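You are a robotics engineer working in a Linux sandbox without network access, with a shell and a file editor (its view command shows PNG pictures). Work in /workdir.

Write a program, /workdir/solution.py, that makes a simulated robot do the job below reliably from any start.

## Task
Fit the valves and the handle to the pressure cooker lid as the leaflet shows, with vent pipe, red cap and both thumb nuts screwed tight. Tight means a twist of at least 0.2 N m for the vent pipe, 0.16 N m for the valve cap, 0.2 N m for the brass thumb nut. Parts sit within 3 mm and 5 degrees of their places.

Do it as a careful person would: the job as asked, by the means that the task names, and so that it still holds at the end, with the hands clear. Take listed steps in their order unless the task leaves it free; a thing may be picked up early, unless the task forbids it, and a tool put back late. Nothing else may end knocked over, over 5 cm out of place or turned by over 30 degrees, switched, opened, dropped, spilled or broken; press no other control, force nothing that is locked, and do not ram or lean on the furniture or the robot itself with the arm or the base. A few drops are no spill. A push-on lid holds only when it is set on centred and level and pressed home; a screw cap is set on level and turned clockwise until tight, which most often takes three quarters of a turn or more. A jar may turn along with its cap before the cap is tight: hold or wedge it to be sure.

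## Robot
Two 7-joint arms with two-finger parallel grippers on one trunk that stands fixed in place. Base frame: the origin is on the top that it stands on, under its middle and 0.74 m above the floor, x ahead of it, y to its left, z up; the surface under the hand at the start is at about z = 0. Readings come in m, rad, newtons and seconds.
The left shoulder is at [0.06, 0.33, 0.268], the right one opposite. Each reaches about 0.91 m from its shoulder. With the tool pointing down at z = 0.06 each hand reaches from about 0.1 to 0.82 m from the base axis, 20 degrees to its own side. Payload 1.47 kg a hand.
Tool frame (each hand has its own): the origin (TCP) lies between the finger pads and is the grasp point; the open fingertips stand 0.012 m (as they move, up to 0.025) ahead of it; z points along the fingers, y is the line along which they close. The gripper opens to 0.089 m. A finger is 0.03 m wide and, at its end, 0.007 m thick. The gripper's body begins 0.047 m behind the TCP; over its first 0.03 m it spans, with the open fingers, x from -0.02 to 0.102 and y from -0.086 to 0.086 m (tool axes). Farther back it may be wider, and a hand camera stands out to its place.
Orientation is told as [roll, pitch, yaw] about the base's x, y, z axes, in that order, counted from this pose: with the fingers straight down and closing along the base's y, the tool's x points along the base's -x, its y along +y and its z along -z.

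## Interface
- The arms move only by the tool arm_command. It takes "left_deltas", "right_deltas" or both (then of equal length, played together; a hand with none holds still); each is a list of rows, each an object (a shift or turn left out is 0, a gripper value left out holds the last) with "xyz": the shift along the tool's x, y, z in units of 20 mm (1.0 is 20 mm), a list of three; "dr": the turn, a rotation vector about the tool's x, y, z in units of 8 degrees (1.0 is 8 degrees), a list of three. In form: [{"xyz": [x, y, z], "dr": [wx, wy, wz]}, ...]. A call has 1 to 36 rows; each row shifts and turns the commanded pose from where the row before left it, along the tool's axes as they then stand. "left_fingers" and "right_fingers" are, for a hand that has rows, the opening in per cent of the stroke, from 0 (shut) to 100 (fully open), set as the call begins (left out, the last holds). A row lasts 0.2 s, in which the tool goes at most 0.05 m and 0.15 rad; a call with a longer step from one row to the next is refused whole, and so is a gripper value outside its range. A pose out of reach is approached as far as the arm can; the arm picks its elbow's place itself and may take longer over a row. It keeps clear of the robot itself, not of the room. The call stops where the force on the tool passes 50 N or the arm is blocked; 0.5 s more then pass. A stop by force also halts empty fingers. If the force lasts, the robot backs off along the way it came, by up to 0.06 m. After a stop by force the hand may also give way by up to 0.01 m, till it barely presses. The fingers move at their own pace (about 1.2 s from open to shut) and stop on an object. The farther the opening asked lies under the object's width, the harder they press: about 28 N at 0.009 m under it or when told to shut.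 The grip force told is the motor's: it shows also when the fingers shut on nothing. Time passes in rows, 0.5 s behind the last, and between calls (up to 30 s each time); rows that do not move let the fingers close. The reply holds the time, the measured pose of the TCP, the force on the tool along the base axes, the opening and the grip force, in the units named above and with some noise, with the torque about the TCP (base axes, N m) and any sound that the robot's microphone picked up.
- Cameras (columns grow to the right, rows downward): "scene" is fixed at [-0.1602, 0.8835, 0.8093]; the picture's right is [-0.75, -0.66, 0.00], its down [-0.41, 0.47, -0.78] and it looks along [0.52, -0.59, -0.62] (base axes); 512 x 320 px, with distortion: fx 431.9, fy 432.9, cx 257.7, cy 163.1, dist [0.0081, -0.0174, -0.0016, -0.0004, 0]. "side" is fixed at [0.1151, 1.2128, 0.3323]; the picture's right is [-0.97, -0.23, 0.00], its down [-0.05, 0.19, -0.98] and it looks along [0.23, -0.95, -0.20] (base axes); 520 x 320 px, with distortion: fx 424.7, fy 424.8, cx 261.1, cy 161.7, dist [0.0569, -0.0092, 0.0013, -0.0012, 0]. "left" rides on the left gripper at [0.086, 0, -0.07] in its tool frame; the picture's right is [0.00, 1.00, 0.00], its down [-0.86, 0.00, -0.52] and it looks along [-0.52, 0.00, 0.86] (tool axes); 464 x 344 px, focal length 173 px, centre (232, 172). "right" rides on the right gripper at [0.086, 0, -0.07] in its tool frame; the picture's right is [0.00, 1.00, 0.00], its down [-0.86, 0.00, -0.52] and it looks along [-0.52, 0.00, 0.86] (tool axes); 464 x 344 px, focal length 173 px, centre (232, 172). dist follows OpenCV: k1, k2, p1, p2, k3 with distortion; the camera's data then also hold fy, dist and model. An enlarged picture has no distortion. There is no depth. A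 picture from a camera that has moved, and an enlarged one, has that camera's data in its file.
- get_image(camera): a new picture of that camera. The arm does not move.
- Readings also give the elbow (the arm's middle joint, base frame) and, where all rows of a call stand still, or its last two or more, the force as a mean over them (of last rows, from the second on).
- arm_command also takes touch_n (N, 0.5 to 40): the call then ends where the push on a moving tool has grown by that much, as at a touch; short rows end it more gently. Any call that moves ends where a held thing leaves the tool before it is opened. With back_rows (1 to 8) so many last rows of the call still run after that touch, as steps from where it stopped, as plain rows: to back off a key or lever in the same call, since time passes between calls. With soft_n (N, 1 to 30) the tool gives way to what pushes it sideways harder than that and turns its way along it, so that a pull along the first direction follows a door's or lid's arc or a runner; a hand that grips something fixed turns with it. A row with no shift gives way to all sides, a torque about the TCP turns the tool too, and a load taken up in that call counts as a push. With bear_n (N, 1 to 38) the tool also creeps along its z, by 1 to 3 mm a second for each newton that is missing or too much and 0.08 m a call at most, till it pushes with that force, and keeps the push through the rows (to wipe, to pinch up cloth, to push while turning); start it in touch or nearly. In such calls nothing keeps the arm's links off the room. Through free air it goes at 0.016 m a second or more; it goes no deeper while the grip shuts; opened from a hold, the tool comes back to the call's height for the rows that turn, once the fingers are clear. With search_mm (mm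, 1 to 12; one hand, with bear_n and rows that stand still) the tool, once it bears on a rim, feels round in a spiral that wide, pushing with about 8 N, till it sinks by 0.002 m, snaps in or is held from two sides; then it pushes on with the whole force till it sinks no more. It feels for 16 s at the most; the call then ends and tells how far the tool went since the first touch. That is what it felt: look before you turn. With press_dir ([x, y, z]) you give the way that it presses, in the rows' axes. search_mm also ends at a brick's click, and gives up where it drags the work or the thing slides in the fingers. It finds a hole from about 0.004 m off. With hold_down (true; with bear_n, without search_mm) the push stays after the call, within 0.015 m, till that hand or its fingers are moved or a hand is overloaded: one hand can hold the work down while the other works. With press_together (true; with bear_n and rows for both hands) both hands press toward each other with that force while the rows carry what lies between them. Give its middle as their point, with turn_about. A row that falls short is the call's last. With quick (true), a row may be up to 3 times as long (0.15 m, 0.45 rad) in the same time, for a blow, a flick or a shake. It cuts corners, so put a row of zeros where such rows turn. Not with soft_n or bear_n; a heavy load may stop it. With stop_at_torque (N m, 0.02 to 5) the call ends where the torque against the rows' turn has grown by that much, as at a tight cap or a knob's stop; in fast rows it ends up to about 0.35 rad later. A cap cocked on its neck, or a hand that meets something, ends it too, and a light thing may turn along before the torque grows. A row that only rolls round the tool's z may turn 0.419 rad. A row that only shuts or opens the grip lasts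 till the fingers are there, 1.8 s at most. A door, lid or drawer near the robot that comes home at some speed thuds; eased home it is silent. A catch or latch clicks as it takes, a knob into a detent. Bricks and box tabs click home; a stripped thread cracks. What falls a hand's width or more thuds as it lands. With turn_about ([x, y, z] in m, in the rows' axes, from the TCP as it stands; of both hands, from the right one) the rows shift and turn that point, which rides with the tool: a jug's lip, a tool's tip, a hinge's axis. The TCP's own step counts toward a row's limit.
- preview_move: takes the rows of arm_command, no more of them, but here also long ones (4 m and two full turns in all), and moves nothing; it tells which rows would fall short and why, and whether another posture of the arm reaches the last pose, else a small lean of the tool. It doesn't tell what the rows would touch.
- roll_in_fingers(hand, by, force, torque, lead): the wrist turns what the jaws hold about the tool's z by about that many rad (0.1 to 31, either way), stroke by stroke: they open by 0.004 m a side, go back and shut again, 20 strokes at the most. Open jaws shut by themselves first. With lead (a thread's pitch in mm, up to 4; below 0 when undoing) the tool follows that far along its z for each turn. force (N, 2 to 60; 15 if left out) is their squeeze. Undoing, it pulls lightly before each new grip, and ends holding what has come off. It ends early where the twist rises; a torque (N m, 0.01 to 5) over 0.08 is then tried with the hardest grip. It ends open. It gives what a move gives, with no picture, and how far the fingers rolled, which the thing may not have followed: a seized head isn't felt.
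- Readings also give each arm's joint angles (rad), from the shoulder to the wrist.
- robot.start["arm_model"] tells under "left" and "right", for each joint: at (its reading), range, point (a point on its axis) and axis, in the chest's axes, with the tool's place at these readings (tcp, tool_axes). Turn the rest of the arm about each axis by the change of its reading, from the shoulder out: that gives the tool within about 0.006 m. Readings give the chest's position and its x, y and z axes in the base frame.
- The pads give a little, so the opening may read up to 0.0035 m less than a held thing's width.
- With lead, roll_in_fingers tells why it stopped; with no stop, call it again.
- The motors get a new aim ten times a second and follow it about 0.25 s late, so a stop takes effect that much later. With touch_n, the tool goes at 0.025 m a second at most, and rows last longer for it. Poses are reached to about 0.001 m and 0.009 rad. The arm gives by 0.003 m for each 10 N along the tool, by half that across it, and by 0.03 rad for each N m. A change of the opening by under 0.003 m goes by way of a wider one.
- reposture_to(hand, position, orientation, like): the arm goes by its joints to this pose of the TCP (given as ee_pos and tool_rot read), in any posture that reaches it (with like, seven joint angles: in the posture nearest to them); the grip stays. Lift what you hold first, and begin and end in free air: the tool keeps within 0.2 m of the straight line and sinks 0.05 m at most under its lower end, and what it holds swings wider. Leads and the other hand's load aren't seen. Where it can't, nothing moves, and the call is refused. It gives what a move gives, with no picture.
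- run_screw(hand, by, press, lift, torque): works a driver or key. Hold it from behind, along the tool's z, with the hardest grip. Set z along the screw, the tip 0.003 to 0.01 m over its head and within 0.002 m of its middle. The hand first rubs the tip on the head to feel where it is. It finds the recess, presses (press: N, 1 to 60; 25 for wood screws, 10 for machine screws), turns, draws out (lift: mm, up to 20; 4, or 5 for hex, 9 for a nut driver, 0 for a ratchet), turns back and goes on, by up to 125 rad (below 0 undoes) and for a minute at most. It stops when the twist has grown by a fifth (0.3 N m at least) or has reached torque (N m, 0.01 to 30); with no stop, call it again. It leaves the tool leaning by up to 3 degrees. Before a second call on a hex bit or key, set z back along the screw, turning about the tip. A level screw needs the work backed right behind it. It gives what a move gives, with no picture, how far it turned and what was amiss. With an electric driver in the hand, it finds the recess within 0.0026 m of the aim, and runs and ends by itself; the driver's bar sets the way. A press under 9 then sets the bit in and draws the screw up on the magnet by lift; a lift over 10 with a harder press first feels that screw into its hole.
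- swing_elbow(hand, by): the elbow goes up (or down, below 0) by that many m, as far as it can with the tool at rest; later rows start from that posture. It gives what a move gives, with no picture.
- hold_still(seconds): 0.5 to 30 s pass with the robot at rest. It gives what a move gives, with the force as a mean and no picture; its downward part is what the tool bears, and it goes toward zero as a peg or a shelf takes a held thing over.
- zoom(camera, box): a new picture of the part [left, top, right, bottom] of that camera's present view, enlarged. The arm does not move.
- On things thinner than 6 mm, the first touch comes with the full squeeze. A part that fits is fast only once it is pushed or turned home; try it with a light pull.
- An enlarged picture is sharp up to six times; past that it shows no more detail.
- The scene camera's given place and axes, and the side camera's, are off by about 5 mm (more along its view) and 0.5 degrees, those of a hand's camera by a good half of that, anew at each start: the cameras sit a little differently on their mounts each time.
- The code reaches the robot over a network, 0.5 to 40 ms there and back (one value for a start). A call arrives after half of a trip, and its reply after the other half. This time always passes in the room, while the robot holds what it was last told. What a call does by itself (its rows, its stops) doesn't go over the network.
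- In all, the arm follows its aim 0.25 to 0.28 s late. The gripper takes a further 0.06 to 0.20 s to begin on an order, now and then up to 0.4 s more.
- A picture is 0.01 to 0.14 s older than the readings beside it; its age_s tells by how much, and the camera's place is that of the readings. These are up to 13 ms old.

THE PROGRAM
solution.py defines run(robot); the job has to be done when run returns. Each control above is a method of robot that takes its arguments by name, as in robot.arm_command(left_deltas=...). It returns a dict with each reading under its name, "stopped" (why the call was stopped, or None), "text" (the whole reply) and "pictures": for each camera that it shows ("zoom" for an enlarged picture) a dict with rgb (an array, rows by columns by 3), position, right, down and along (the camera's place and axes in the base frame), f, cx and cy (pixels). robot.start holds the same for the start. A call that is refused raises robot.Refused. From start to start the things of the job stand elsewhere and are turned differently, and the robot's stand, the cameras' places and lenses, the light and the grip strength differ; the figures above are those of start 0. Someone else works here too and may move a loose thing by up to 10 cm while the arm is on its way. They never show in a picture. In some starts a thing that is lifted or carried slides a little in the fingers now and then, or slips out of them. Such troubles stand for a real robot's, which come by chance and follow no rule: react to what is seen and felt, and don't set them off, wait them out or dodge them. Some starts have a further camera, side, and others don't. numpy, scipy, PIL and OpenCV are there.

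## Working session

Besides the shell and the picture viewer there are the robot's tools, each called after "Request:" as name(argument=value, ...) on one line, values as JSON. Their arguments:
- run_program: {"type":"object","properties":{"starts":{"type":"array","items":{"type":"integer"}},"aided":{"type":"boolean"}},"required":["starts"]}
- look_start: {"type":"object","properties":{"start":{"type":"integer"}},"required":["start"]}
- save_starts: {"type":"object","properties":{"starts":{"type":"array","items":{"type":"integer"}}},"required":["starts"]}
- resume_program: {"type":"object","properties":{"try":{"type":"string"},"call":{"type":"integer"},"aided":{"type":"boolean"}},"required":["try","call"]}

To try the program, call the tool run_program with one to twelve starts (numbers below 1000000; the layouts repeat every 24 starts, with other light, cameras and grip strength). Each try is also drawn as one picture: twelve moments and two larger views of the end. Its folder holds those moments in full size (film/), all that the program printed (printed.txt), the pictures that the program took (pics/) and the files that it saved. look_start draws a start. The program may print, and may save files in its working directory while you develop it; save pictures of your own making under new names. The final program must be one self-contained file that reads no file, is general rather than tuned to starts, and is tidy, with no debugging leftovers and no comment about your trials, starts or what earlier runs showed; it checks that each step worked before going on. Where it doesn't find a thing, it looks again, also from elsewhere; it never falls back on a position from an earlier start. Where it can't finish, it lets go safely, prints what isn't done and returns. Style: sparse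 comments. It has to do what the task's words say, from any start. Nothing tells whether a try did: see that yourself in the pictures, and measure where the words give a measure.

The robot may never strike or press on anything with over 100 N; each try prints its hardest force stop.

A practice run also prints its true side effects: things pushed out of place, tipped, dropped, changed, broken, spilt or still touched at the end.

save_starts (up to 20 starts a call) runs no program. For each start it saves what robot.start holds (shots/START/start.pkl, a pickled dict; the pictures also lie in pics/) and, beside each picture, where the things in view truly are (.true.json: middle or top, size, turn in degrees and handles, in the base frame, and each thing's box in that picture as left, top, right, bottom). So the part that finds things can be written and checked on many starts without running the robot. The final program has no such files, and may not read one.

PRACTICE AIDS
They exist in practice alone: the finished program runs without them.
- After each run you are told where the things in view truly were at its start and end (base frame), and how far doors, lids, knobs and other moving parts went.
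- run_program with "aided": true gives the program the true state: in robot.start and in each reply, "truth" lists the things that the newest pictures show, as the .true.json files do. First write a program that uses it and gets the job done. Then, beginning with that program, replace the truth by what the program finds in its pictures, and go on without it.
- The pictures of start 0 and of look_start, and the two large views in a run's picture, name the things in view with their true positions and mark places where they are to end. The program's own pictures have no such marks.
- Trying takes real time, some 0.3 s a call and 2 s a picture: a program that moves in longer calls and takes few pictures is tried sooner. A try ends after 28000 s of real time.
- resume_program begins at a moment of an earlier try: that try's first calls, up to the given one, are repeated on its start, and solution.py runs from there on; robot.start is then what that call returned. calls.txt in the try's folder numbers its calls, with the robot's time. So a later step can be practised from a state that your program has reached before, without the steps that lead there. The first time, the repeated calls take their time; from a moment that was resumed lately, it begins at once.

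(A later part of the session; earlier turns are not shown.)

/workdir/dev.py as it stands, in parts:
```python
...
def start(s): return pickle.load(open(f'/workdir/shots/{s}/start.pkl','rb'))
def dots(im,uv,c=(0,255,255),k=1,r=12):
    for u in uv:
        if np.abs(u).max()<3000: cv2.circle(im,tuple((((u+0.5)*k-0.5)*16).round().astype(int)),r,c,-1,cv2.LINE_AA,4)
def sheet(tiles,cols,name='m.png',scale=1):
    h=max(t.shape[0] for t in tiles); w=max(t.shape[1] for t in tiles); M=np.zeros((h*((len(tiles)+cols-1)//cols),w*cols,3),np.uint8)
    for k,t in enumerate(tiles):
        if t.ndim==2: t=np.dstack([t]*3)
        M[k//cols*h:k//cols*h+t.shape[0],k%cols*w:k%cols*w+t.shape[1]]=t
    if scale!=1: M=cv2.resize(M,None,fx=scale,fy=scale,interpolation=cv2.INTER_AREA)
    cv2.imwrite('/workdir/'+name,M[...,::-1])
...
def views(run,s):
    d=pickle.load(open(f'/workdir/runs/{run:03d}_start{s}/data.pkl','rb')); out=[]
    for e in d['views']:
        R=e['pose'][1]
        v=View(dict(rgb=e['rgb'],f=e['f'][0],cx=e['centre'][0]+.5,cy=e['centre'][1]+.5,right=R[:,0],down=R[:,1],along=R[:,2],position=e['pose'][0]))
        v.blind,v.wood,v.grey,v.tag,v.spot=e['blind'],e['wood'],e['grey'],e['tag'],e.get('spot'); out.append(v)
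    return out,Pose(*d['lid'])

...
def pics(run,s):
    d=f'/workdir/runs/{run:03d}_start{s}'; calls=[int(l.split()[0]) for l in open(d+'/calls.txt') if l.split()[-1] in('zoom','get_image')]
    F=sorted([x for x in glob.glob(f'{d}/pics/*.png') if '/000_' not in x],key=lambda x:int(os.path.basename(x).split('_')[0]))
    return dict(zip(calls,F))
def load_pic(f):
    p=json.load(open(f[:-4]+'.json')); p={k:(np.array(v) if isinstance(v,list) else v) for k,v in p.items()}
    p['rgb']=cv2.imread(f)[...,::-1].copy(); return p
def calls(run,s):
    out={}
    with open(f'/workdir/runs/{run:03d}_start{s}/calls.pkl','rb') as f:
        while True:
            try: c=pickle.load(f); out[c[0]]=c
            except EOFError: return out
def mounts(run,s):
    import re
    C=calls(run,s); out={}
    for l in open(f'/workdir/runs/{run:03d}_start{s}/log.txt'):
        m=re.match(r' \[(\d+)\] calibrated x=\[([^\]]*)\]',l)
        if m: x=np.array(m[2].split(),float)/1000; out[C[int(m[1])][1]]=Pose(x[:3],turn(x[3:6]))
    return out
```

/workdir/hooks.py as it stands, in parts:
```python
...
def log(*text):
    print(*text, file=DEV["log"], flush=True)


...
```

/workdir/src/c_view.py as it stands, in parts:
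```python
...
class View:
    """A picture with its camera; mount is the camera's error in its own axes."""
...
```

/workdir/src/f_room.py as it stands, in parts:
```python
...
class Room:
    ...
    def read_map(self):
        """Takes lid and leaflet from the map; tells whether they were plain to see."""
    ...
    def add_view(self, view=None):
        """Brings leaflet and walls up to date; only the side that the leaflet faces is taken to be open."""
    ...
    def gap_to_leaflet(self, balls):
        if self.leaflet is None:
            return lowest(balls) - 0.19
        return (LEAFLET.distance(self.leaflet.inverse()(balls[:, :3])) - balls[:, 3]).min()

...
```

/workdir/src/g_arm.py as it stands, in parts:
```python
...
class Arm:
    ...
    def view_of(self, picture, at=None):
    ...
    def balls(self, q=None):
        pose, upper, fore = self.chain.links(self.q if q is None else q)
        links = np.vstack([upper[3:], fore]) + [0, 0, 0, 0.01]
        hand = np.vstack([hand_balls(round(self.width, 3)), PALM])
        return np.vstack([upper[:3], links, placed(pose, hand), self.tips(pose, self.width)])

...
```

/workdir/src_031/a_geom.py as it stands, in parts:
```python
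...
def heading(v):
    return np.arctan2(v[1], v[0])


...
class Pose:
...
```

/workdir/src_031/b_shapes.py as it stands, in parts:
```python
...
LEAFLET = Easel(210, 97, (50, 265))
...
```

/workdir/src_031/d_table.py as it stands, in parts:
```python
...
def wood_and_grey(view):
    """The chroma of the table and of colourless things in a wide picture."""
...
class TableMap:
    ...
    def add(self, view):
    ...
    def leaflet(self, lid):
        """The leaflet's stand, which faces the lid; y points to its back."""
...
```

Request:
run_program(starts=[112,113,114,115,116,117,118,119,120,121,122,123], aided=false)

```text
start 112: the program ran to its end; ended at 1017 s after 603 calls; force stops 0; side effects: none; picture: runs/032_start112/film.png
truly, at the start (base frame, m): cooker lid middle [0.384, -0.158, 0.03], turned 56.0 degrees; fibre washer middle [0.453, -0.439, 0.018], turned -23.0 degrees; pressure weight middle [0.596, -0.27, 0.019], turned 171.0 degrees; valve plunger middle [0.271, -0.332, 0.011], turned -97.0 degrees; lid handle middle [0.292, 0.058, 0.025], turned 47.0 degrees; vent pipe middle [0.612, -0.418, 0.02], turned -86.0 degrees; valve cap middle [0.666, -0.385, 0.016], turned -84.0 degrees; brass thumb nut middle [0.217, 0.08, 0.008], turned 114.0 degrees; brass thumb nut middle [0.113, 0.026, 0.008], turned -117.0 degrees; valve parts board middle [0.484, -0.482, 0.01], turned -23.0 degrees; leaflet middle [0.609, 0.074, 0.133], turned -46.0 degrees
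truly, at the end (base frame, m): cooker lid middle [0.384, -0.159, 0.03], turned 56.0 degrees; fibre washer middle [0.31, -0.17, 0.038], turned -57.0 degrees; pressure weight middle [0.31, -0.17, 0.08], turned 86.0 degrees; lid handle middle [0.414, -0.178, 0.061], turned 56.0 degrees; vent pipe middle [0.31, -0.17, 0.059], turned -90.0 degrees; valve cap middle [0.366, -0.087, 0.054], turned -36.0 degrees; brass thumb nut middle [0.365, -0.25, 0.051], turned -2.0 degrees; brass thumb nut middle [0.461, -0.107, 0.051], turned -99.0 degrees; leaflet middle [0.609, 0.074, 0.133], turned -46.0 degrees; valve parts board middle [0.484, -0.482, 0.01], turned -23.0 degrees

start 113: the program ran to its end; ended at 1096 s after 608 calls; force stops 0; side effects: none; picture: runs/032_start113/film.png
truly, at the start (base frame, m): cooker lid middle [0.321, -0.252, 0.03], turned 140.0 degrees; fibre washer middle [0.545, -0.384, 0.018], turned -52.0 degrees; pressure weight middle [0.458, -0.521, 0.019], turned 120.0 degrees; valve plunger middle [0.459, -0.346, 0.006], turned -140.0 degrees; lid handle middle [0.175, -0.009, 0.025], turned 37.0 degrees; vent pipe middle [0.535, -0.471, 0.028], turned -79.0 degrees; valve cap middle [0.482, -0.627, 0.016], turned 108.0 degrees; brass thumb nut middle [0.121, 0.032, 0.008], turned -107.0 degrees; brass thumb nut middle [0.06, -0.202, 0.008], turned -145.0 degrees; leaflet middle [0.53, -0.022, 0.133], turned -41.0 degrees; valve parts board middle [0.551, -0.437, 0.01], turned -52.0 degrees
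truly, at the end (base frame, m): cooker lid middle [0.32, -0.251, 0.03], turned 139.0 degrees; fibre washer middle [0.321, -0.325, 0.038], turned -75.0 degrees; pressure weight middle [0.321, -0.326, 0.08], turned 155.0 degrees; lid handle middle [0.343, -0.226, 0.061], turned -41.0 degrees; vent pipe middle [0.322, -0.326, 0.059], turned -70.0 degrees; valve cap middle [0.246, -0.26, 0.054], turned -163.0 degrees; brass thumb nut middle [0.277, -0.169, 0.051], turned -89.0 degrees; brass thumb nut middle [0.408, -0.281, 0.051], turned 5.0 degrees; leaflet middle [0.53, -0.022, 0.133], turned -41.0 degrees

start 114: the program ran to its end; ended at 884 s after 508 calls; force stops 0; side effects: none; picture: runs/032_start114/film.png
truly, at the start (base frame, m): cooker lid middle [0.329, -0.166, 0.03], turned 135.0 degrees; fibre washer middle [0.48, -0.408, 0.018], turned -73.0 degrees; pressure weight middle [0.52, -0.334, 0.019], turned -93.0 degrees; valve plunger middle [0.471, -0.309, 0.011], turned -7.0 degrees; lid handle middle [0.157, 0.111, 0.025], turned -56.0 degrees; vent pipe middle [0.19, -0.312, 0.02], turned 107.0 degrees; valve cap middle [0.566, -0.244, 0.016], turned -41.0 degrees; brass thumb nut middle [0.114, -0.217, 0.008], turned -138.0 degrees; brass thumb nut middle [0.18, -0.016, 0.008], turned 150.0 degrees; leaflet middle [0.546, 0.018, 0.133], turned -46.0 degrees; valve parts board middle [0.466, -0.459, 0.01], turned -73.0 degrees
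truly, at the end (base frame, m): cooker lid middle [0.328, -0.166, 0.03], turned 135.0 degrees; fibre washer middle [0.324, -0.241, 0.038], turned -73.0 degrees; pressure weight middle [0.325, -0.241, 0.08], turned -78.0 degrees; valve plunger middle [0.254, -0.17, 0.05], turned 38.0 degrees; lid handle middle [0.353, -0.141, 0.061], turned 135.0 degrees; vent pipe middle [0.325, -0.241, 0.059], turned 72.0 degrees; valve cap middle [0.254, -0.17, 0.054], turned -4.0 degrees; brass thumb nut middle [0.292, -0.081, 0.051], turned -160.0 degrees; brass thumb nut middle [0.414, -0.202, 0.051], turned 148.0 degrees; valve parts board middle [0.466, -0.459, 0.01], turned -73.0 degrees

start 115: the program ran to its end; ended at 910 s after 528 calls; force stops 0; side effects: none; picture: runs/032_start115/film.png
truly, at the start (base frame, m): cooker lid middle [0.352, 0.257, 0.03], turned 89.0 degrees; fibre washer middle [0.263, 0.04, 0.018], turned -96.0 degrees; pressure weight middle [0.031, 0.189, 0.019], turned 94.0 degrees; valve plunger middle [0.14, 0.108, 0.011], turned 45.0 degrees; lid handle middle [0.428, 0.515, 0.025], turned -17.0 degrees; valve cap middle [0.248, -0.126, 0.016], turned 2.0 degrees; brass thumb nut middle [0.151, 0.451, 0.008], turned -41.0 degrees; brass thumb nut middle [0.231, 0.494, 0.008], turned 69.0 degrees; valve parts board middle [0.23, -0.002, 0.01], turned -96.0 degrees; leaflet middle [0.626, 0.231, 0.133], turned -92.0 degrees
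truly, at the end (base frame, m): cooker lid middle [0.35, 0.256, 0.03], turned 90.0 degrees; fibre washer middle [0.295, 0.206, 0.038], turned -24.0 degrees; pressure weight middle [0.295, 0.206, 0.08], turned 19.0 degrees; valve plunger middle [0.295, 0.306, 0.05], turned 45.0 degrees; lid handle middle [0.386, 0.257, 0.061], turned -90.0 degrees; vent pipe middle [0.295, 0.206, 0.059], turned 172.0 degrees; valve cap middle [0.295, 0.306, 0.054], turned 82.0 degrees; brass thumb nut middle [0.385, 0.342, 0.051], turned -79.0 degrees; brass thumb nut middle [0.385, 0.17, 0.051], turned -38.0 degrees; valve parts board middle [0.23, -0.002, 0.01], turned -96.0 degrees

start 116: the program ran to its end; ended at 771 s after 470 calls; force stops 0; side effects: none; picture: runs/032_start116/film.png
truly, at the start (base frame, m): cooker lid middle [0.281, 0.178, 0.03], turned -3.0 degrees; fibre washer middle [0.322, -0.035, 0.018], turned -91.0 degrees; pressure weight middle [0.382, -0.152, 0.019], turned 0.0 degrees; valve plunger middle [0.415, -0.036, 0.011], turned 33.0 degrees; lid handle middle [0.332, 0.527, 0.025], turned -52.0 degrees; vent pipe middle [0.119, -0.021, 0.02], turned 161.0 degrees; valve cap middle [0.235, -0.225, 0.016], turned 49.0 degrees; brass thumb nut middle [0.482, 0.311, 0.008], turned 85.0 degrees; brass thumb nut middle [0.461, 0.499, 0.008], turned 126.0 degrees; valve parts board middle [0.294, -0.08, 0.01], turned -91.0 degrees; leaflet middle [0.649, 0.314, 0.133], turned -85.0 degrees
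truly, at the end (base frame, m): cooker lid middle [0.28, 0.18, 0.03], turned -4.0 degrees; fibre washer middle [0.234, 0.239, 0.038], turned -38.0 degrees; pressure weight middle [0.233, 0.238, 0.08], turned 41.0 degrees; valve plunger middle [0.333, 0.231, 0.05], turned 45.0 degrees; lid handle middle [0.278, 0.145, 0.061], turned -4.0 degrees; vent pipe middle [0.234, 0.238, 0.059], turned 106.0 degrees; valve cap middle [0.333, 0.232, 0.054], turned 112.0 degrees; brass thumb nut middle [0.363, 0.14, 0.051], turned 64.0 degrees; brass thumb nut middle [0.192, 0.151, 0.051], turned 15.0 degrees; valve parts board middle [0.294, -0.08, 0.01], turned -91.0 degrees; leaflet middle [0.649, 0.314, 0.133], turned -85.0 degrees

start 117: the program ran to its end; ended at 821 s after 501 calls; force stops 0; side effects: none; picture: runs/032_start117/film.png
truly, at the start (base frame, m): cooker lid middle [0.323, -0.117, 0.03], turned -134.0 degrees; fibre washer middle [0.372, -0.368, 0.018], turned -45.0 degrees; pressure weight middle [0.558, -0.19, 0.019], turned -169.0 degrees; valve plunger middle [0.54, -0.281, 0.011], turned 163.0 degrees; lid handle middle [0.08, 0.116, 0.025], turned 111.0 degrees; vent pipe middle [0.581, -0.35, 0.02], turned -161.0 degrees; valve cap middle [0.304, -0.4, 0.024], turned -20.0 degrees; brass thumb nut middle [0.293, 0.155, 0.008], turned -86.0 degrees; brass thumb nut middle [0.218, 0.063, 0.008], turned -50.0 degrees; leaflet middle [0.591, 0.067, 0.133], turned -40.0 degrees; valve parts board middle [0.385, -0.42, 0.01], turned -45.0 degrees
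truly, at the end (base frame, m): cooker lid middle [0.323, -0.118, 0.03], turned -134.0 degrees; fibre washer middle [0.397, -0.12, 0.038], turned -74.0 degrees; pressure weight middle [0.397, -0.12, 0.08], turned -153.0 degrees; valve plunger middle [0.328, -0.192, 0.05], turned -165.0 degrees; lid handle middle [0.297, -0.094, 0.061], turned 47.0 degrees; vent pipe middle [0.397, -0.12, 0.059], turned 173.0 degrees; valve cap middle [0.328, -0.192, 0.054], turned 17.0 degrees; brass thumb nut middle [0.357, -0.032, 0.051], turned -116.0 degrees; brass thumb nut middle [0.238, -0.156, 0.051], turned -115.0 degrees; leaflet middle [0.591, 0.067, 0.133], turned -40.0 degrees; valve parts board middle [0.385, -0.42, 0.01], turned -45.0 degrees

start 118: the program ran to its end; ended at 996 s after 586 calls; force stops 0; side effects: none; picture: runs/032_start118/film.png
truly, at the start (base frame, m): cooker lid middle [0.285, 0.224, 0.03], turned 89.0 degrees; fibre washer middle [0.242, -0.015, 0.018], turned -93.0 degrees; pressure weight middle [0.061, -0.102, 0.019], turned -164.0 degrees; valve plunger middle [0.121, 0.043, 0.011], turned -116.0 degrees; lid handle middle [0.344, 0.435, 0.025], turned 179.0 degrees; vent pipe middle [0.199, -0.197, 0.02], turned 1.0 degrees; valve cap middle [0.173, -0.161, 0.014], turned 167.0 degrees; brass thumb nut middle [0.19, 0.418, 0.008], turned -13.0 degrees; brass thumb nut middle [0.285, 0.493, 0.008], turned -123.0 degrees; leaflet middle [0.565, 0.183, 0.133], turned -89.0 degrees; valve parts board middle [0.211, -0.059, 0.01], turned -93.0 degrees
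truly, at the end (base frame, m): cooker lid middle [0.283, 0.226, 0.03], turned 88.0 degrees; fibre washer middle [0.227, 0.178, 0.038], turned -38.0 degrees; pressure weight middle [0.226, 0.178, 0.08], turned -106.0 degrees; valve plunger middle [0.23, 0.277, 0.05], turned -119.0 degrees; lid handle middle [0.319, 0.225, 0.061], turned 88.0 degrees; vent pipe middle [0.227, 0.177, 0.059], turned 21.0 degrees; valve cap middle [0.23, 0.277, 0.054], turned 107.0 degrees; brass thumb nut middle [0.321, 0.311, 0.051], turned -105.0 degrees; brass thumb nut middle [0.316, 0.139, 0.051], turned 153.0 degrees; leaflet middle [0.565, 0.183, 0.133], turned -89.0 degrees; valve parts board middle [0.211, -0.059, 0.01], turned -93.0 degrees

start 119: the program ran to its end; ended at 954 s after 568 calls; force stops 0; side effects: none; picture: runs/032_start119/film.png
truly, at the start (base frame, m): cooker lid middle [0.357, -0.244, 0.03], turned 136.0 degrees; fibre washer middle [0.446, -0.445, 0.018], turned -38.0 degrees; pressure weight middle [0.657, -0.327, 0.019], turned -157.0 degrees; valve plunger middle [0.628, -0.497, 0.011], turned -42.0 degrees; lid handle middle [0.211, 0.055, 0.025], turned 114.0 degrees; vent pipe middle [0.565, -0.453, 0.02], turned -93.0 degrees; valve cap middle [0.415, -0.476, 0.024], turned 158.0 degrees; brass thumb nut middle [0.078, -0.241, 0.008], turned -117.0 degrees; brass thumb nut middle [0.129, -0.008, 0.008], turned -57.0 degrees; leaflet middle [0.622, -0.056, 0.133], turned -42.0 degrees; valve parts board middle [0.464, -0.494, 0.01], turned -38.0 degrees
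truly, at the end (base frame, m): cooker lid middle [0.357, -0.243, 0.03], turned 135.0 degrees; fibre washer middle [0.354, -0.317, 0.038], turned -174.0 degrees; pressure weight middle [0.354, -0.317, 0.08], turned -156.0 degrees; valve plunger middle [0.283, -0.247, 0.05], turned -13.0 degrees; lid handle middle [0.382, -0.217, 0.061], turned -45.0 degrees; vent pipe middle [0.354, -0.317, 0.059], turned -82.0 degrees; valve cap middle [0.283, -0.247, 0.054], turned 178.0 degrees; brass thumb nut middle [0.32, -0.158, 0.051], turned 91.0 degrees; brass thumb nut middle [0.443, -0.278, 0.051], turned -119.0 degrees; leaflet middle [0.622, -0.056, 0.133], turned -42.0 degrees; valve parts board middle [0.464, -0.498, 0.01], turned -36.0 degrees

start 120: the program ran to its end; ended at 1400 s after 804 calls; force stops 0; side effects: none; picture: runs/032_start120/film.png
truly, at the start (base frame, m): cooker lid middle [0.383, 0.199, 0.03], turned 93.0 degrees; fibre washer middle [0.226, -0.053, 0.018], turned -96.0 degrees; pressure weight middle [0.482, -0.144, 0.019], turned 157.0 degrees; valve plunger middle [0.462, -0.021, 0.011], turned -110.0 degrees; lid handle middle [0.478, 0.586, 0.025], turned -55.0 degrees; vent pipe middle [0.424, -0.112, 0.02], turned 164.0 degrees; valve cap middle [0.186, 0.291, 0.016], turned 116.0 degrees; brass thumb nut middle [0.247, 0.399, 0.008], turned -4.0 degrees; brass thumb nut middle [0.352, 0.535, 0.008], turned 14.0 degrees; leaflet middle [0.673, 0.184, 0.133], turned -93.0 degrees; valve parts board middle [0.193, -0.095, 0.01], turned -96.0 degrees
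truly, at the end (base frame, m): cooker lid middle [0.382, 0.199, 0.03], turned 93.0 degrees; fibre washer middle [0.33, 0.146, 0.038], turned -126.0 degrees; pressure weight middle [0.329, 0.145, 0.08], turned -169.0 degrees; lid handle middle [0.418, 0.2, 0.061], turned 93.0 degrees; vent pipe middle [0.33, 0.146, 0.059], turned 178.0 degrees; valve cap middle [0.324, 0.245, 0.054], turned -111.0 degrees; brass thumb nut middle [0.422, 0.115, 0.051], turned -76.0 degrees; brass thumb nut middle [0.412, 0.286, 0.051], turned -96.0 degrees; leaflet middle [0.673, 0.184, 0.133], turned -93.0 degrees; valve parts board middle [0.193, -0.095, 0.01], turned -96.0 degrees

start 121: the program ran to its end; ended at 813 s after 495 calls; force stops 0; side effects: none; picture: runs/032_start121/film.png
truly, at the start (base frame, m): cooker lid middle [0.383, -0.241, 0.03], turned 135.0 degrees; fibre washer middle [0.529, -0.376, 0.018], turned -45.0 degrees; pressure weight middle [0.369, -0.525, 0.019], turned -145.0 degrees; valve plunger middle [0.647, -0.419, 0.011], turned 41.0 degrees; lid handle middle [0.043, -0.2, 0.025], turned -135.0 degrees; vent pipe middle [0.6, -0.345, 0.02], turned 137.0 degrees; valve cap middle [0.638, -0.287, 0.016], turned 164.0 degrees; brass thumb nut middle [0.197, 0.148, 0.008], turned 130.0 degrees; brass thumb nut middle [0.178, 0.058, 0.008], turned -83.0 degrees; leaflet middle [0.622, 0.023, 0.133], turned -52.0 degrees; valve parts board middle [0.541, -0.428, 0.01], turned -45.0 degrees
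truly, at the end (base frame, m): cooker lid middle [0.382, -0.239, 0.03], turned 135.0 degrees; fibre washer middle [0.379, -0.313, 0.038], turned -73.0 degrees; pressure weight middle [0.379, -0.313, 0.08], turned -115.0 degrees; lid handle middle [0.407, -0.214, 0.061], turned -45.0 degrees; vent pipe middle [0.378, -0.314, 0.059], turned 131.0 degrees; valve cap middle [0.308, -0.243, 0.054], turned -175.0 degrees; brass thumb nut middle [0.346, -0.154, 0.051], turned 37.0 degrees; brass thumb nut middle [0.468, -0.276, 0.051], turned -167.0 degrees; leaflet middle [0.622, 0.023, 0.133], turned -52.0 degrees; valve parts board middle [0.541, -0.428, 0.01], turned -45.0 degrees

start 122: the program ran to its end; ended at 790 s after 477 calls; force stops 0; side effects: none; picture: runs/032_start122/film.png
truly, at the start (base frame, m): cooker lid middle [0.388, -0.136, 0.03], turned 131.0 degrees; fibre washer middle [0.536, -0.401, 0.018], turned -47.0 degrees; pressure weight middle [0.684, -0.399, 0.019], turned -72.0 degrees; valve plunger middle [0.637, -0.506, 0.011], turned -51.0 degrees; lid handle middle [0.164, 0.057, 0.025], turned 122.0 degrees; vent pipe middle [0.604, -0.312, 0.02], turned -118.0 degrees; valve cap middle [0.348, -0.401, 0.016], turned -19.0 degrees; brass thumb nut middle [0.142, -0.067, 0.008], turned 15.0 degrees; brass thumb nut middle [0.196, -0.229, 0.008], turned 2.0 degrees; leaflet middle [0.586, 0.099, 0.133], turned -45.0 degrees; valve parts board middle [0.547, -0.453, 0.01], turned -47.0 degrees
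truly, at the end (base frame, m): cooker lid middle [0.387, -0.137, 0.03], turned 131.0 degrees; fibre washer middle [0.378, -0.21, 0.038], turned -49.0 degrees; pressure weight middle [0.378, -0.211, 0.08], turned -46.0 degrees; valve plunger middle [0.312, -0.135, 0.05], turned -14.0 degrees; lid handle middle [0.412, -0.113, 0.061], turned -49.0 degrees; vent pipe middle [0.378, -0.211, 0.059], turned -99.0 degrees; valve cap middle [0.312, -0.136, 0.054], turned 46.0 degrees; brass thumb nut middle [0.47, -0.178, 0.051], turned 24.0 degrees; brass thumb nut middle [0.356, -0.049, 0.051], turned 9.0 degrees; leaflet middle [0.586, 0.099, 0.133], turned -45.0 degrees; valve parts board middle [0.547, -0.453, 0.01], turned -47.0 degrees

start 123: the program ran to its end; ended at 393 s after 255 calls; force stops 1, the hardest at 50 N; side effects: none; picture: runs/032_start123/film.png
truly, at the start (base frame, m): cooker lid middle [0.445, -0.174, 0.03], turned 135.0 degrees; fibre washer middle [0.501, -0.414, 0.018], turned -41.0 degrees; pressure weight middle [0.744, -0.206, 0.019], turned -91.0 degrees; valve plunger middle [0.73, -0.314, 0.011], turned -111.0 degrees; lid handle middle [0.215, 0.011, 0.025], turned -133.0 degrees; vent pipe middle [0.594, -0.379, 0.02], turned -147.0 degrees; valve cap middle [0.683, -0.419, 0.016], turned -55.0 degrees; brass thumb nut middle [0.217, -0.293, 0.008], turned 88.0 degrees; brass thumb nut middle [0.102, 0.022, 0.008], turned -122.0 degrees; leaflet middle [0.604, 0.043, 0.133], turned -45.0 degrees; valve parts board middle [0.516, -0.464, 0.01], turned -41.0 degrees
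truly, at the end (base frame, m): cooker lid middle [0.445, -0.174, 0.03], turned 135.0 degrees; fibre washer middle [0.501, -0.414, 0.018], turned -41.0 degrees; pressure weight middle [0.744, -0.206, 0.019], turned -91.0 degrees; valve plunger middle [0.73, -0.314, 0.011], turned -111.0 degrees; lid handle middle [0.215, 0.011, 0.025], turned -133.0 degrees; vent pipe middle [0.594, -0.379, 0.02], turned -147.0 degrees; valve cap middle [0.628, -0.444, 0.016], turned -47.0 degrees; brass thumb nut middle [0.217, -0.293, 0.008], turned 88.0 degrees; brass thumb nut middle [0.102, 0.022, 0.008], turned -122.0 degrees; leaflet middle [0.604, 0.043, 0.133], turned -45.0 degrees; valve parts board middle [0.516, -0.464, 0.01], turned -41.0 degrees
Not done: washer, vent pipe, plunger, cap, handle, first thumb nut, second thumb nut, weight (the mark for the camera is not where it was).
```

```bash
cd /workdir; for f in runs/032_*/log.txt; do echo "== ${f:14:3} $(grep -E "SETBACK|BLOCKED|REFUSED|Traceback" $f | sed -E 's/ from=.*//; s/SETBACK why=//; s/it found no way there; nothing moved//' | tr -d '\n' | cut -c1-700)"; done; grep -v -E "hold_st|identify" runs/032_start123/log.txt | sed -E 's/ M=\[[^]]*\]//; s/ +/ /g; s/reposture \{\} //' | cut -c1-200 | awk '/cal support|SETB|stopped|lid rim|calibrated/' | head -40
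```

```text
== 112  [326] the nut has slipped [481] the weight has slipped
== 113  [216] REFUSED left  [379] the handle has slipped
== 114 
== 115 
== 116 
== 117  [72] the washer is not where it was [323] the nut is not where it was
== 118 
== 119  [118] the place for the washer is out of reach [139] the washer is not where it was
== 120  [277] the handle has slipped [345] the fingers did not close on the handle [374] the fingers did not close on the handle [401] the fingers met something beside the handle [421] the fingers met something beside the handle [456] REFUSED left  [488] the handle has slipped [519] the handle is not where it was [633] the nut has slipped
== 121 
== 122 
== 123  [61] the mark for the camera is not where it was [85] the mark for the camera is not where it was [106] the mark for the camera is not where it was [130] the mark for the camera is not where it was [155] the mark for the camera is not where it was [179] the mark for the camera is not where it was [203] the mark for the camera is not where it was [210] stopped (left hand): the force on the tool passed its limit at 50 N (the readings are from after the stop); the commanded pose is now the measured one [232] the mark for the camera is not where it was [255] the mark for the camera is not where it was
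 [3] lid rim=1.0 support=0.87 p=[ 444.61 -176.23 -0. ] yaw=135.56
 [7] cal support=0.88 d=[-0.31 4.32 -1.52]
 [10] cal support=0.91 d=[ 0.32 4.61 -2.13]
 [13] cal support=0.96 d=[-0.62 0.78 0.81]
 [16] cal support=0.93 d=[-0.51 0.1 -0.87]
 [19] cal support=0.91 d=[ 3.38 1.81 -1.06]
 [22] cal support=0.9 d=[ 3.5 1.09 -0.94]
 [22] calibrated x=[-1.9 1.54 -1.41 1.21 -2.68 3.62 0.88 2.26] miss=[-0.07 -0.28 -0.04 0.3 -0.37 -0.07 0.41 0.21 -0.02 0.64 0.08 -0.8 ]
 [46] cal support=0.9 d=[-1.14 3.24 1.03]
 [49] cal support=0.8 d=[-1.55 2.04 3.45]
 [52] cal support=0.86 d=[0.38 1.59 1.51]
 [55] cal support=0.12 d=[-17.02 -15.1 -0.15]
 [58] cal support=0.01 d=[-10.81 -12.58 0. ]
 [61] cal support=0.02 d=[-17.46 -25.65 0.02]
 [61] SETBACK why=the mark for the camera is not where it was
 [65] lid rim=0.95 support=0.89 p=[ 446.4 -174.47 0. ] yaw=135.11
 [68] cal support=0.0 d=[-6.81 15.01 -0.02]
 [71] cal support=0.0 d=[ 12.16 -13.82 0. ]
 [74] cal support=0.02 d=[-18.46 -11.41 0.04]
 [77] cal support=0.1 d=[-20.21 -16.61 -0.2 ]
 [80] cal support=0.01 d=[ -8.19 -12.52 0.01]
 [85] cal support=0.01 d=[ -2.28 -17.08 -0.16]
 [85] SETBACK why=the mark for the camera is not where it was
 [88] lid rim=0.95 support=0.89 p=[ 446.16 -174.5 0. ] yaw=134.97
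 [91] cal support=0.0 d=[-4.17 -0.95 0.01]
 [94] cal support=0.0 d=[-5.18 3.3 0. ]
 [97] cal support=0.05 d=[-23.08 -8.8 -0.05]
 [100] cal support=0.11 d=[-16.82 -10.98 -0.22]
 [103] cal support=0.01 d=[ -9.09 -10.26 -0.01]
 [106] cal support=0.05 d=[-19.2 -26.17 0.03]
 [106] SETBACK why=the mark for the camera is not where it was
 [110] lid rim=0.97 support=0.89 p=[ 446.12 -174.62 0. ] yaw=135.23
 [113] cal support=0.0 d=[-11.89 19.48 0. ]
 [118] cal support=0.0 d=[12.42 -2.89 0. ]
 [121] cal support=0.02 d=[-19.5 -10.31 -0. ]
 [124] cal support=0.11 d=[-16.71 -15.1 -0.12]
 [127] cal support=0.01 d=[ -8.79 -12.29 -0.03]
 [130] cal support=0.01 d=[-10.01 -16.59 0.05]
 [130] SETBACK why=the mark for the camera is not where it was
 [135] lid rim=0.96 support=0.82 p=[ 446.12 -174.87 0. ] yaw=134.81
```

```bash
cd /workdir && grep -v -E "hold_st|identify" runs/032_start123/log.txt | sed -E 's/ M=\[[^]]*\]//; s/ +/ /g; s/reposture \{\} //' | awk '{ if (match($0,/\[[0-9]+\]/)) n=substr($0,RSTART+1,RLENGTH-2)+0; if (n>=200 && n<=214) print }' | cut -c1-220; python3 -c "
from dev import *
C=calls(32,123)
for n in range(204,213): print(n,C[n][1],C[n][2],C[n][4]['left_joint angles'],C[n][4]['right_joint angles'],C[n][4]['left_elbow'],C[n][3].get('like') and np.round(C[n][3]['like'],2),np.round(C[n][3].get('position',0),3))
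"; ls runs/032_start123/film | head -20
```

```text
 [200] cal support=0.01 d=[ -6.04 -17.91 0.06]
 [201] t=303 r p=[ 759.47 -398.81 151.42] w=88.6 F=[0.8, -0.1, 0.4]
 [203] cal support=0.01 d=[ -5.34 -20.81 -0.06]
 [203] SETBACK why=the mark for the camera is not where it was
 [204] t=307 r p=[ 581.67 -469.34 299.59] w=88.6 F=[0.3, -1.0, 0.4]
 [205] t=308 l p=[560.88 -20.8 287.76] w=88.6 F=[-0.2, 0.4, 0.7]
 [206] t=310 l p=[ 455.88 -203.6 256.96] w=88.6 F=[0.3, 1.1, -0.3]
 [208] lid rim=0.96 support=0.8 p=[ 446.69 -175.4 0. ] yaw=135.02
 [209] t=319 l p=[566.01 -12.18 288.89] w=88.6 F=[-0.2, 0.2, 0.2]
 [210] t=321 l p=[584.71 170.02 299.69] w=88.6 F=[1.1, 0.1, -1.1] stops so far: 1, the hardest at 50 N stopped (left hand): the force on the tool passed its limit at 50 N (the readings are from after the stop); the comma
 [210] SETBACK why=stopped (left hand): the force on the tool passed its limit at 50 N (the readings are from after the stop); the commanded pose is now the measured one
 [211] t=323 l p=[559.21 0.12 283.09] w=88.6 F=[-0.3, 0.5, -0.7] stops so far: 1, the hardest at 50 N
 [212] t=325 l p=[ 472.41 -160.48 256.09] w=88.6 F=[0.0, -0.2, -1.3] stops so far: 1, the hardest at 50 N
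 [214] lid rim=0.96 support=0.89 p=[ 446.54 -174.35 0. ] yaw=135.05
204 right reposture_to [0.272, 0.199, 0.023, 1.59, -0.033, 1.342, -0.599] [-0.255, 0.213, -0.005, 1.571, -0.003, 1.356, -1.604] [0.1641, 0.299, 0.5453] [-0.26  0.21  0.    1.57 -0.    1.36 -1.6 ] [ 0.582 -0.47   0.3  ]
205 left reposture_to [0.602, 0.489, 0.017, 1.213, -0.017, 1.433, -0.482] [-0.255, 0.213, -0.005, 1.569, -0.002, 1.36, -1.593] [0.2101, 0.227, 0.5041] [ 0.6   0.49  0.01  1.21 -0.02  1.44 -0.49] [ 0.562 -0.019  0.288]
206 left reposture_to [0.929, 0.777, 0.007, 0.834, -0.003, 1.531, -0.372] [-0.253, 0.216, -0.005, 1.567, -0.003, 1.36, -1.593] [0.2046, 0.1347, 0.4413] [ 0.94  0.78  0.    0.83  0.    1.53 -0.37] [ 0.454 -0.205  0.257]
207 left hold_still [0.929, 0.778, 0.007, 0.833, -0.003, 1.532, -0.372] [-0.253, 0.216, -0.005, 1.567, -0.003, 1.36, -1.593] [0.2046, 0.1347, 0.4413] None 0
208 left zoom [0.929, 0.778, 0.007, 0.833, -0.003, 1.532, -0.372] [-0.253, 0.216, -0.005, 1.567, -0.003, 1.36, -1.593] [0.2046, 0.1347, 0.4413] None 0
209 left reposture_to [0.593, 0.494, 0.002, 1.203, -0.002, 1.445, -0.374] [-0.253, 0.216, -0.005, 1.567, -0.003, 1.36, -1.595] [0.2162, 0.2281, 0.5004] [ 0.6   0.49  0.    1.2  -0.    1.44 -0.37] [ 0.565 -0.014  0.288]
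210 left reposture_to [0.293, 0.239, 0.007, 1.538, -0.01, 1.36, -0.37] [-0.255, 0.216, -0.005, 1.566, -0.003, 1.36, -1.595] [0.1737, 0.2923, 0.5419] [ 0.26  0.21  0.    1.57  0.    1.36 -0.37] [0.581 0.19  0.3  ]
211 left reposture_to [0.555, 0.435, 0.04, 1.306, -0.019, 1.4, 0.52] [-0.255, 0.215, -0.005, 1.569, -0.003, 1.358, -1.595] [0.2026, 0.2392, 0.5117] [ 0.58  0.43  0.    1.31 -0.    1.4   0.51] [0.559 0.001 0.283]
212 left reposture_to [0.86, 0.632, 0.017, 1.075, -0.012, 1.438, 1.398] [-0.255, 0.215, -0.005, 1.569, -0.003, 1.358, -1.595] [0.2003, 0.1679, 0.473] [0.87 0.63 0.   1.08 0.   1.43 1.39] [ 0.473 -0.16   0.257]
00_0s.png
01_20s.png
02_48s.png
03_67s.png
04_87s.png
05_115s.png
06_149s.png
07_183s.png
08_221s.png
09_263s.png
10_337s.png
11_393s.png
```

View /workdir/runs/032_start123/film.png

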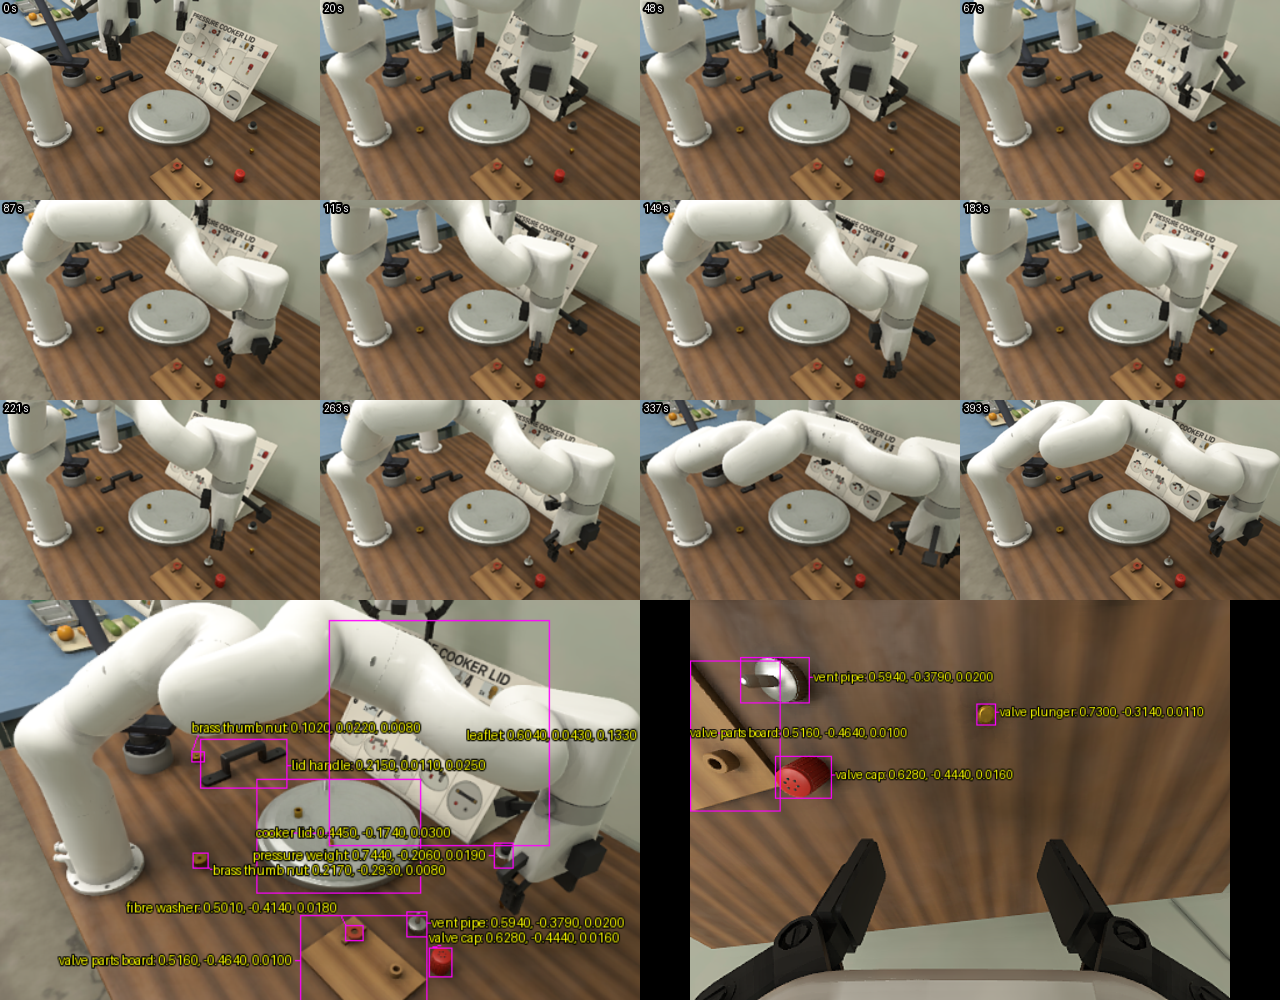

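```bash
cd /workdir && sed -n 18,88p src/d_table.py; cat > t29.py <<'E'
from dev import *
import re
def rebuild(run,s,upto=10**9):
    d=f'runs/{run:03d}_start{s}'; P=pics(run,s); C=calls(run,s); M=mounts(run,s); room=Room()
    for cam in 'scene','left','right':
        v=View(load_pic(f'{d}/pics/000_{cam}.png'))
        if cam!='scene':
            rd=dict(start(s%24)); arm=Arm(None,cam,Room(),rd); arm.other=Arm(None,'left' if cam=='right' else 'right',Room(),rd)
            v=arm.view_of(load_pic(f'{d}/pics/000_{cam}.png')); room.views.append(v)
        room.map.add(v)
    room.read_map(); out=[(0,list(room.walls))]
    rd=dict(start(s%24)); arms={h:Arm(None,h,Room(),rd) for h in('left','right')}; arms['left'].other,arms['right'].other=arms['right'],arms['left']
    for n in map(int,re.findall(r'\[(\d+)\] wide',open(d+'/log.txt').read())):
        if n>upto: break
        rd.update(C[n][4]); a=arms[C[n][1]]; a.mount=M.get(a.side,Pose()); a.bias=np.zeros(3)
        room.add_view(a.view_of(load_pic(P[n]))); out.append((n,list(room.walls)))
    return room,out,arms,C
if __name__=='__main__':
    room,out,arms,C=rebuild(32,123,210)
    for n,w in out: print(n,[(np.degrees(heading(a)).round(1),round(o,3)) for a,o in w])
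    print('leaflet',room.leaflet.p,np.degrees(heading(room.leaflet.R[:,1])),room.table.p,room.half)
    L=arms['left']; L.readings.update(C[210][4]); L.bias=np.zeros(3); b=L.balls()
    for a,o in room.walls: k=(b[:,:3]@a+b[:,3]).argmax(); print(np.degrees(heading(a)).round(1),o,(b[:,:3]@a+b[:,3]).max(),b[k])
    print(room.gap_to_leaflet(b))
E
python3 t29.py; grep -h "\[210\].*stopped" runs/032_start123/log.txt | cut -c1-400; grep "^ *210 " runs/032_start123/calls.txt
```

```text
class TableMap:
    """Where pictures have shown bare wood."""
    CELL = 0.005
    LOW = np.array([-0.8, -1.3])
    COUNT = (420, 520)

    def __init__(self):
        cells = np.stack(np.meshgrid(*map(np.arange, self.COUNT), indexing="ij"), -1)
        self.points = np.dstack([self.LOW + cells * self.CELL, np.zeros(self.COUNT)])
        self.wood = np.zeros(self.COUNT, bool)
        self.other = np.zeros(self.COUNT, bool)
        self.sure = np.zeros(self.COUNT, bool)

    def add(self, view):
        wood, grey = wood_and_grey(view)
        if wood[0] - grey[0] < 0.15:
            return
        uv = view.pixel(self.points)
        ray = unit(self.points - view.pose.p)
        shown = view.shows(uv, 1) & (ray[..., 2] < -0.3) & (ray @ view.pose.axis > 0.4)
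        woody = view.sample(chroma(view.rgb)[..., 0], uv) > 0.55 * wood[0] + 0.45 * grey[0]
        self.other |= shown & ~woody
        found = cv2.morphologyEx((shown & woody).astype(np.uint8), cv2.MORPH_OPEN, np.ones((5, 5)))
        _, labels, stats, _ = cv2.connectedComponentsWithStats(found)
        found = (found > 0) & (stats[labels, cv2.CC_STAT_AREA] * self.CELL ** 2 > 0.02)
        self.wood |= found
        doubt = 0.007 * view.pose.p[2] / np.maximum(ray[..., 2] ** 2, 0.09)
        self.sure |= cv2.distanceTransform(found.astype(np.uint8), cv2.DIST_L2, 3) * self.CELL > doubt

    def outline(self):
        """The middle, axes and half sides of the rectangle round the wood."""
        middle, sides, angle = cv2.minAreaRect(self.points[self.sure][:, :2].astype(np.float32))
        return Pose([*middle, 0], about_z(np.radians(angle))), np.array(sides) / 2

    def match(self, covered, bare, inset):
        """The place, at least inset within the table, that best suits a pattern of covered and bare cells."""
        frame, half = self.outline()
        box = tuple(slice(i.min(), i.max() + 1) for i in np.nonzero(self.wood))
        wood, points = self.wood[box].astype(np.float32), self.points[box]
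        hidden = (self.other & ~self.wood)[box].astype(np.float32)
        covered, bare = covered / covered.sum(), bare / bare.sum()
        rating = (cv2.filter2D(wood, -1, bare - 2 * covered, borderType=cv2.BORDER_CONSTANT)
                  + cv2.filter2D(hidden, -1, covered, borderType=cv2.BORDER_CONSTANT))
        rating[(np.abs(frame.inverse()(points)[..., :2]) > half - inset).any(-1)] = -1
        best = np.unravel_index(rating.argmax(), rating.shape)
        return rating[best], points[best].copy()

    def offsets(self, half):
        steps = np.arange(-half, half + 1) * self.CELL
        return np.stack(np.meshgrid(steps, steps, indexing="ij"), -1)

    def lid(self):
        r = np.linalg.norm(self.offsets(40), axis=2)
        return self.match(r < LID.radius, (r > LID.radius + 0.008) & (r < LID.radius + 0.04), 0.14)

    def leaflet(self, lid):
        """The leaflet's stand, which faces the lid; y points to its back."""
        rated = [(-1, Pose())]
        square = heading(self.outline()[0].R[:, 0]) + np.arange(4)[:, None] * np.pi / 2
        for yaw in (square + np.radians(np.arange(-15, 16, 3))).ravel():
            R = about_z(yaw)
            x, y = np.moveaxis(self.offsets(54) @ R[:2, :2], -1, 0)
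            stand = (np.abs(x) < 0.21) & (np.abs(y) < 0.096)
            beside = (np.abs(x) < 0.24) & (y > -0.126) & (y < -0.06) & ~stand
            rating, place = self.match(stand & (y < 0), beside, 0.05)
            if (place - lid) @ R[:, 1] > 0.2:
                rated.append((rating, Pose(place, R)))
        return max(rated, key=lambda r: r[0])

0 [(np.float64(-135.3), np.float64(0.261)), (np.float64(-45.3), np.float64(1.117)), (np.float64(134.7), np.float64(0.342))]
25 [(np.float64(-135.3), np.float64(0.261)), (np.float64(-45.3), np.float64(1.117)), (np.float64(134.7), np.float64(0.342))]
33 [(np.float64(-135.0), np.float64(0.264)), (np.float64(-45.0), np.float64(1.116)), (np.float64(135.0), np.float64(0.341))]
leaflet [-0.085 -0.221  0.   ] -155.15344221441023 [ 0.395 -0.165  0.   ] [0.431 0.64 ]
-135.0 0.26370088355603705 -0.1621288800116986 [0.04  0.263 0.268 0.052]
-45.0 1.1159113707063837 0.40552846515386526 [0.656 0.113 0.38  0.021]
135.0 0.34091873911731807 0.2195423452529779 [0.096 0.319 0.424 0.062]
0.27045743135511086
   [210] t=321 l reposture {} p=[584.71 170.02 299.69] w=88.6 F=[1.1, 0.1, -1.1] M=[0.01, 0.03, -0.03] stops so far: 1, the hardest at 50 N stopped (left hand): the force on the tool passed its limit at 50 N (the readings are from after the stop); the commanded pose is now the measured one
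 [210] SETBACK why=stopped (left hand): the force on the tool passed its limit at 50 N (the readings are from after the stop); the commanded pose is now the measured one
210 320.8 s reposture_to
```

```bash
cd /workdir && cat > t30.py <<'E'
from t29 import *
room,out,arms,C=rebuild(32,123,0)
m=room.map; im=np.zeros((*m.COUNT,3),np.uint8); im[m.other]=(90,90,200); im[m.wood]=(150,100,50); im[m.sure]=(200,140,70)
lr,lid=m.lid(); print(lr,lid,m.leaflet(lid)[0],m.leaflet(lid)[1].p)
def px(P): return ((np.atleast_2d(P)[:,:2]-m.LOW)/m.CELL)[:,::-1]
dots(im,px(room.leaflet(LEAFLET.corners)),(255,0,0),r=30); dots(im,px(lid),(0,255,0),r=40); dots(im,px([0.604,0.043,0]),(255,255,0),r=40)
d='runs/032_start123/pics/000_'
sheet([im[::-1,::-1].copy()]+[cv2.imread(d+c+'.png')[...,::-1] for c in('scene','left','right')],2)
for c in 'scene','left','right': print(c,wood_and_grey(View(load_pic(d+c+'.png'))))
E
python3 t30.py; head -8 runs/032_start123/calls.txt
```

```text
1.8188819 [ 0.45  -0.165  0.   ] 1.7943641 [-0.065 -0.22   0.   ]
1 7.2 s reposture_to
2 8.2 s hold_still
3 8.2 s zoom
4 14.3 s reposture_to
5 17.4 s reposture_to
6 18.4 s hold_still
7 18.5 s zoom
8 19.8 s reposture_toTraceback (most recent call last):
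  File "/workdir/t30.py", line 6, in <module>
    dots(im,px(room.leaflet(LEAFLET.corners)),(255,0,0),r=30); dots(im,px(lid),(0,255,0),r=40); dots(im,px([0.604,0.043,0]),(255,255,0),r=40)
                            ^^^^^^^^^^^^^^^
AttributeError: 'Easel' object has no attribute 'corners'
```

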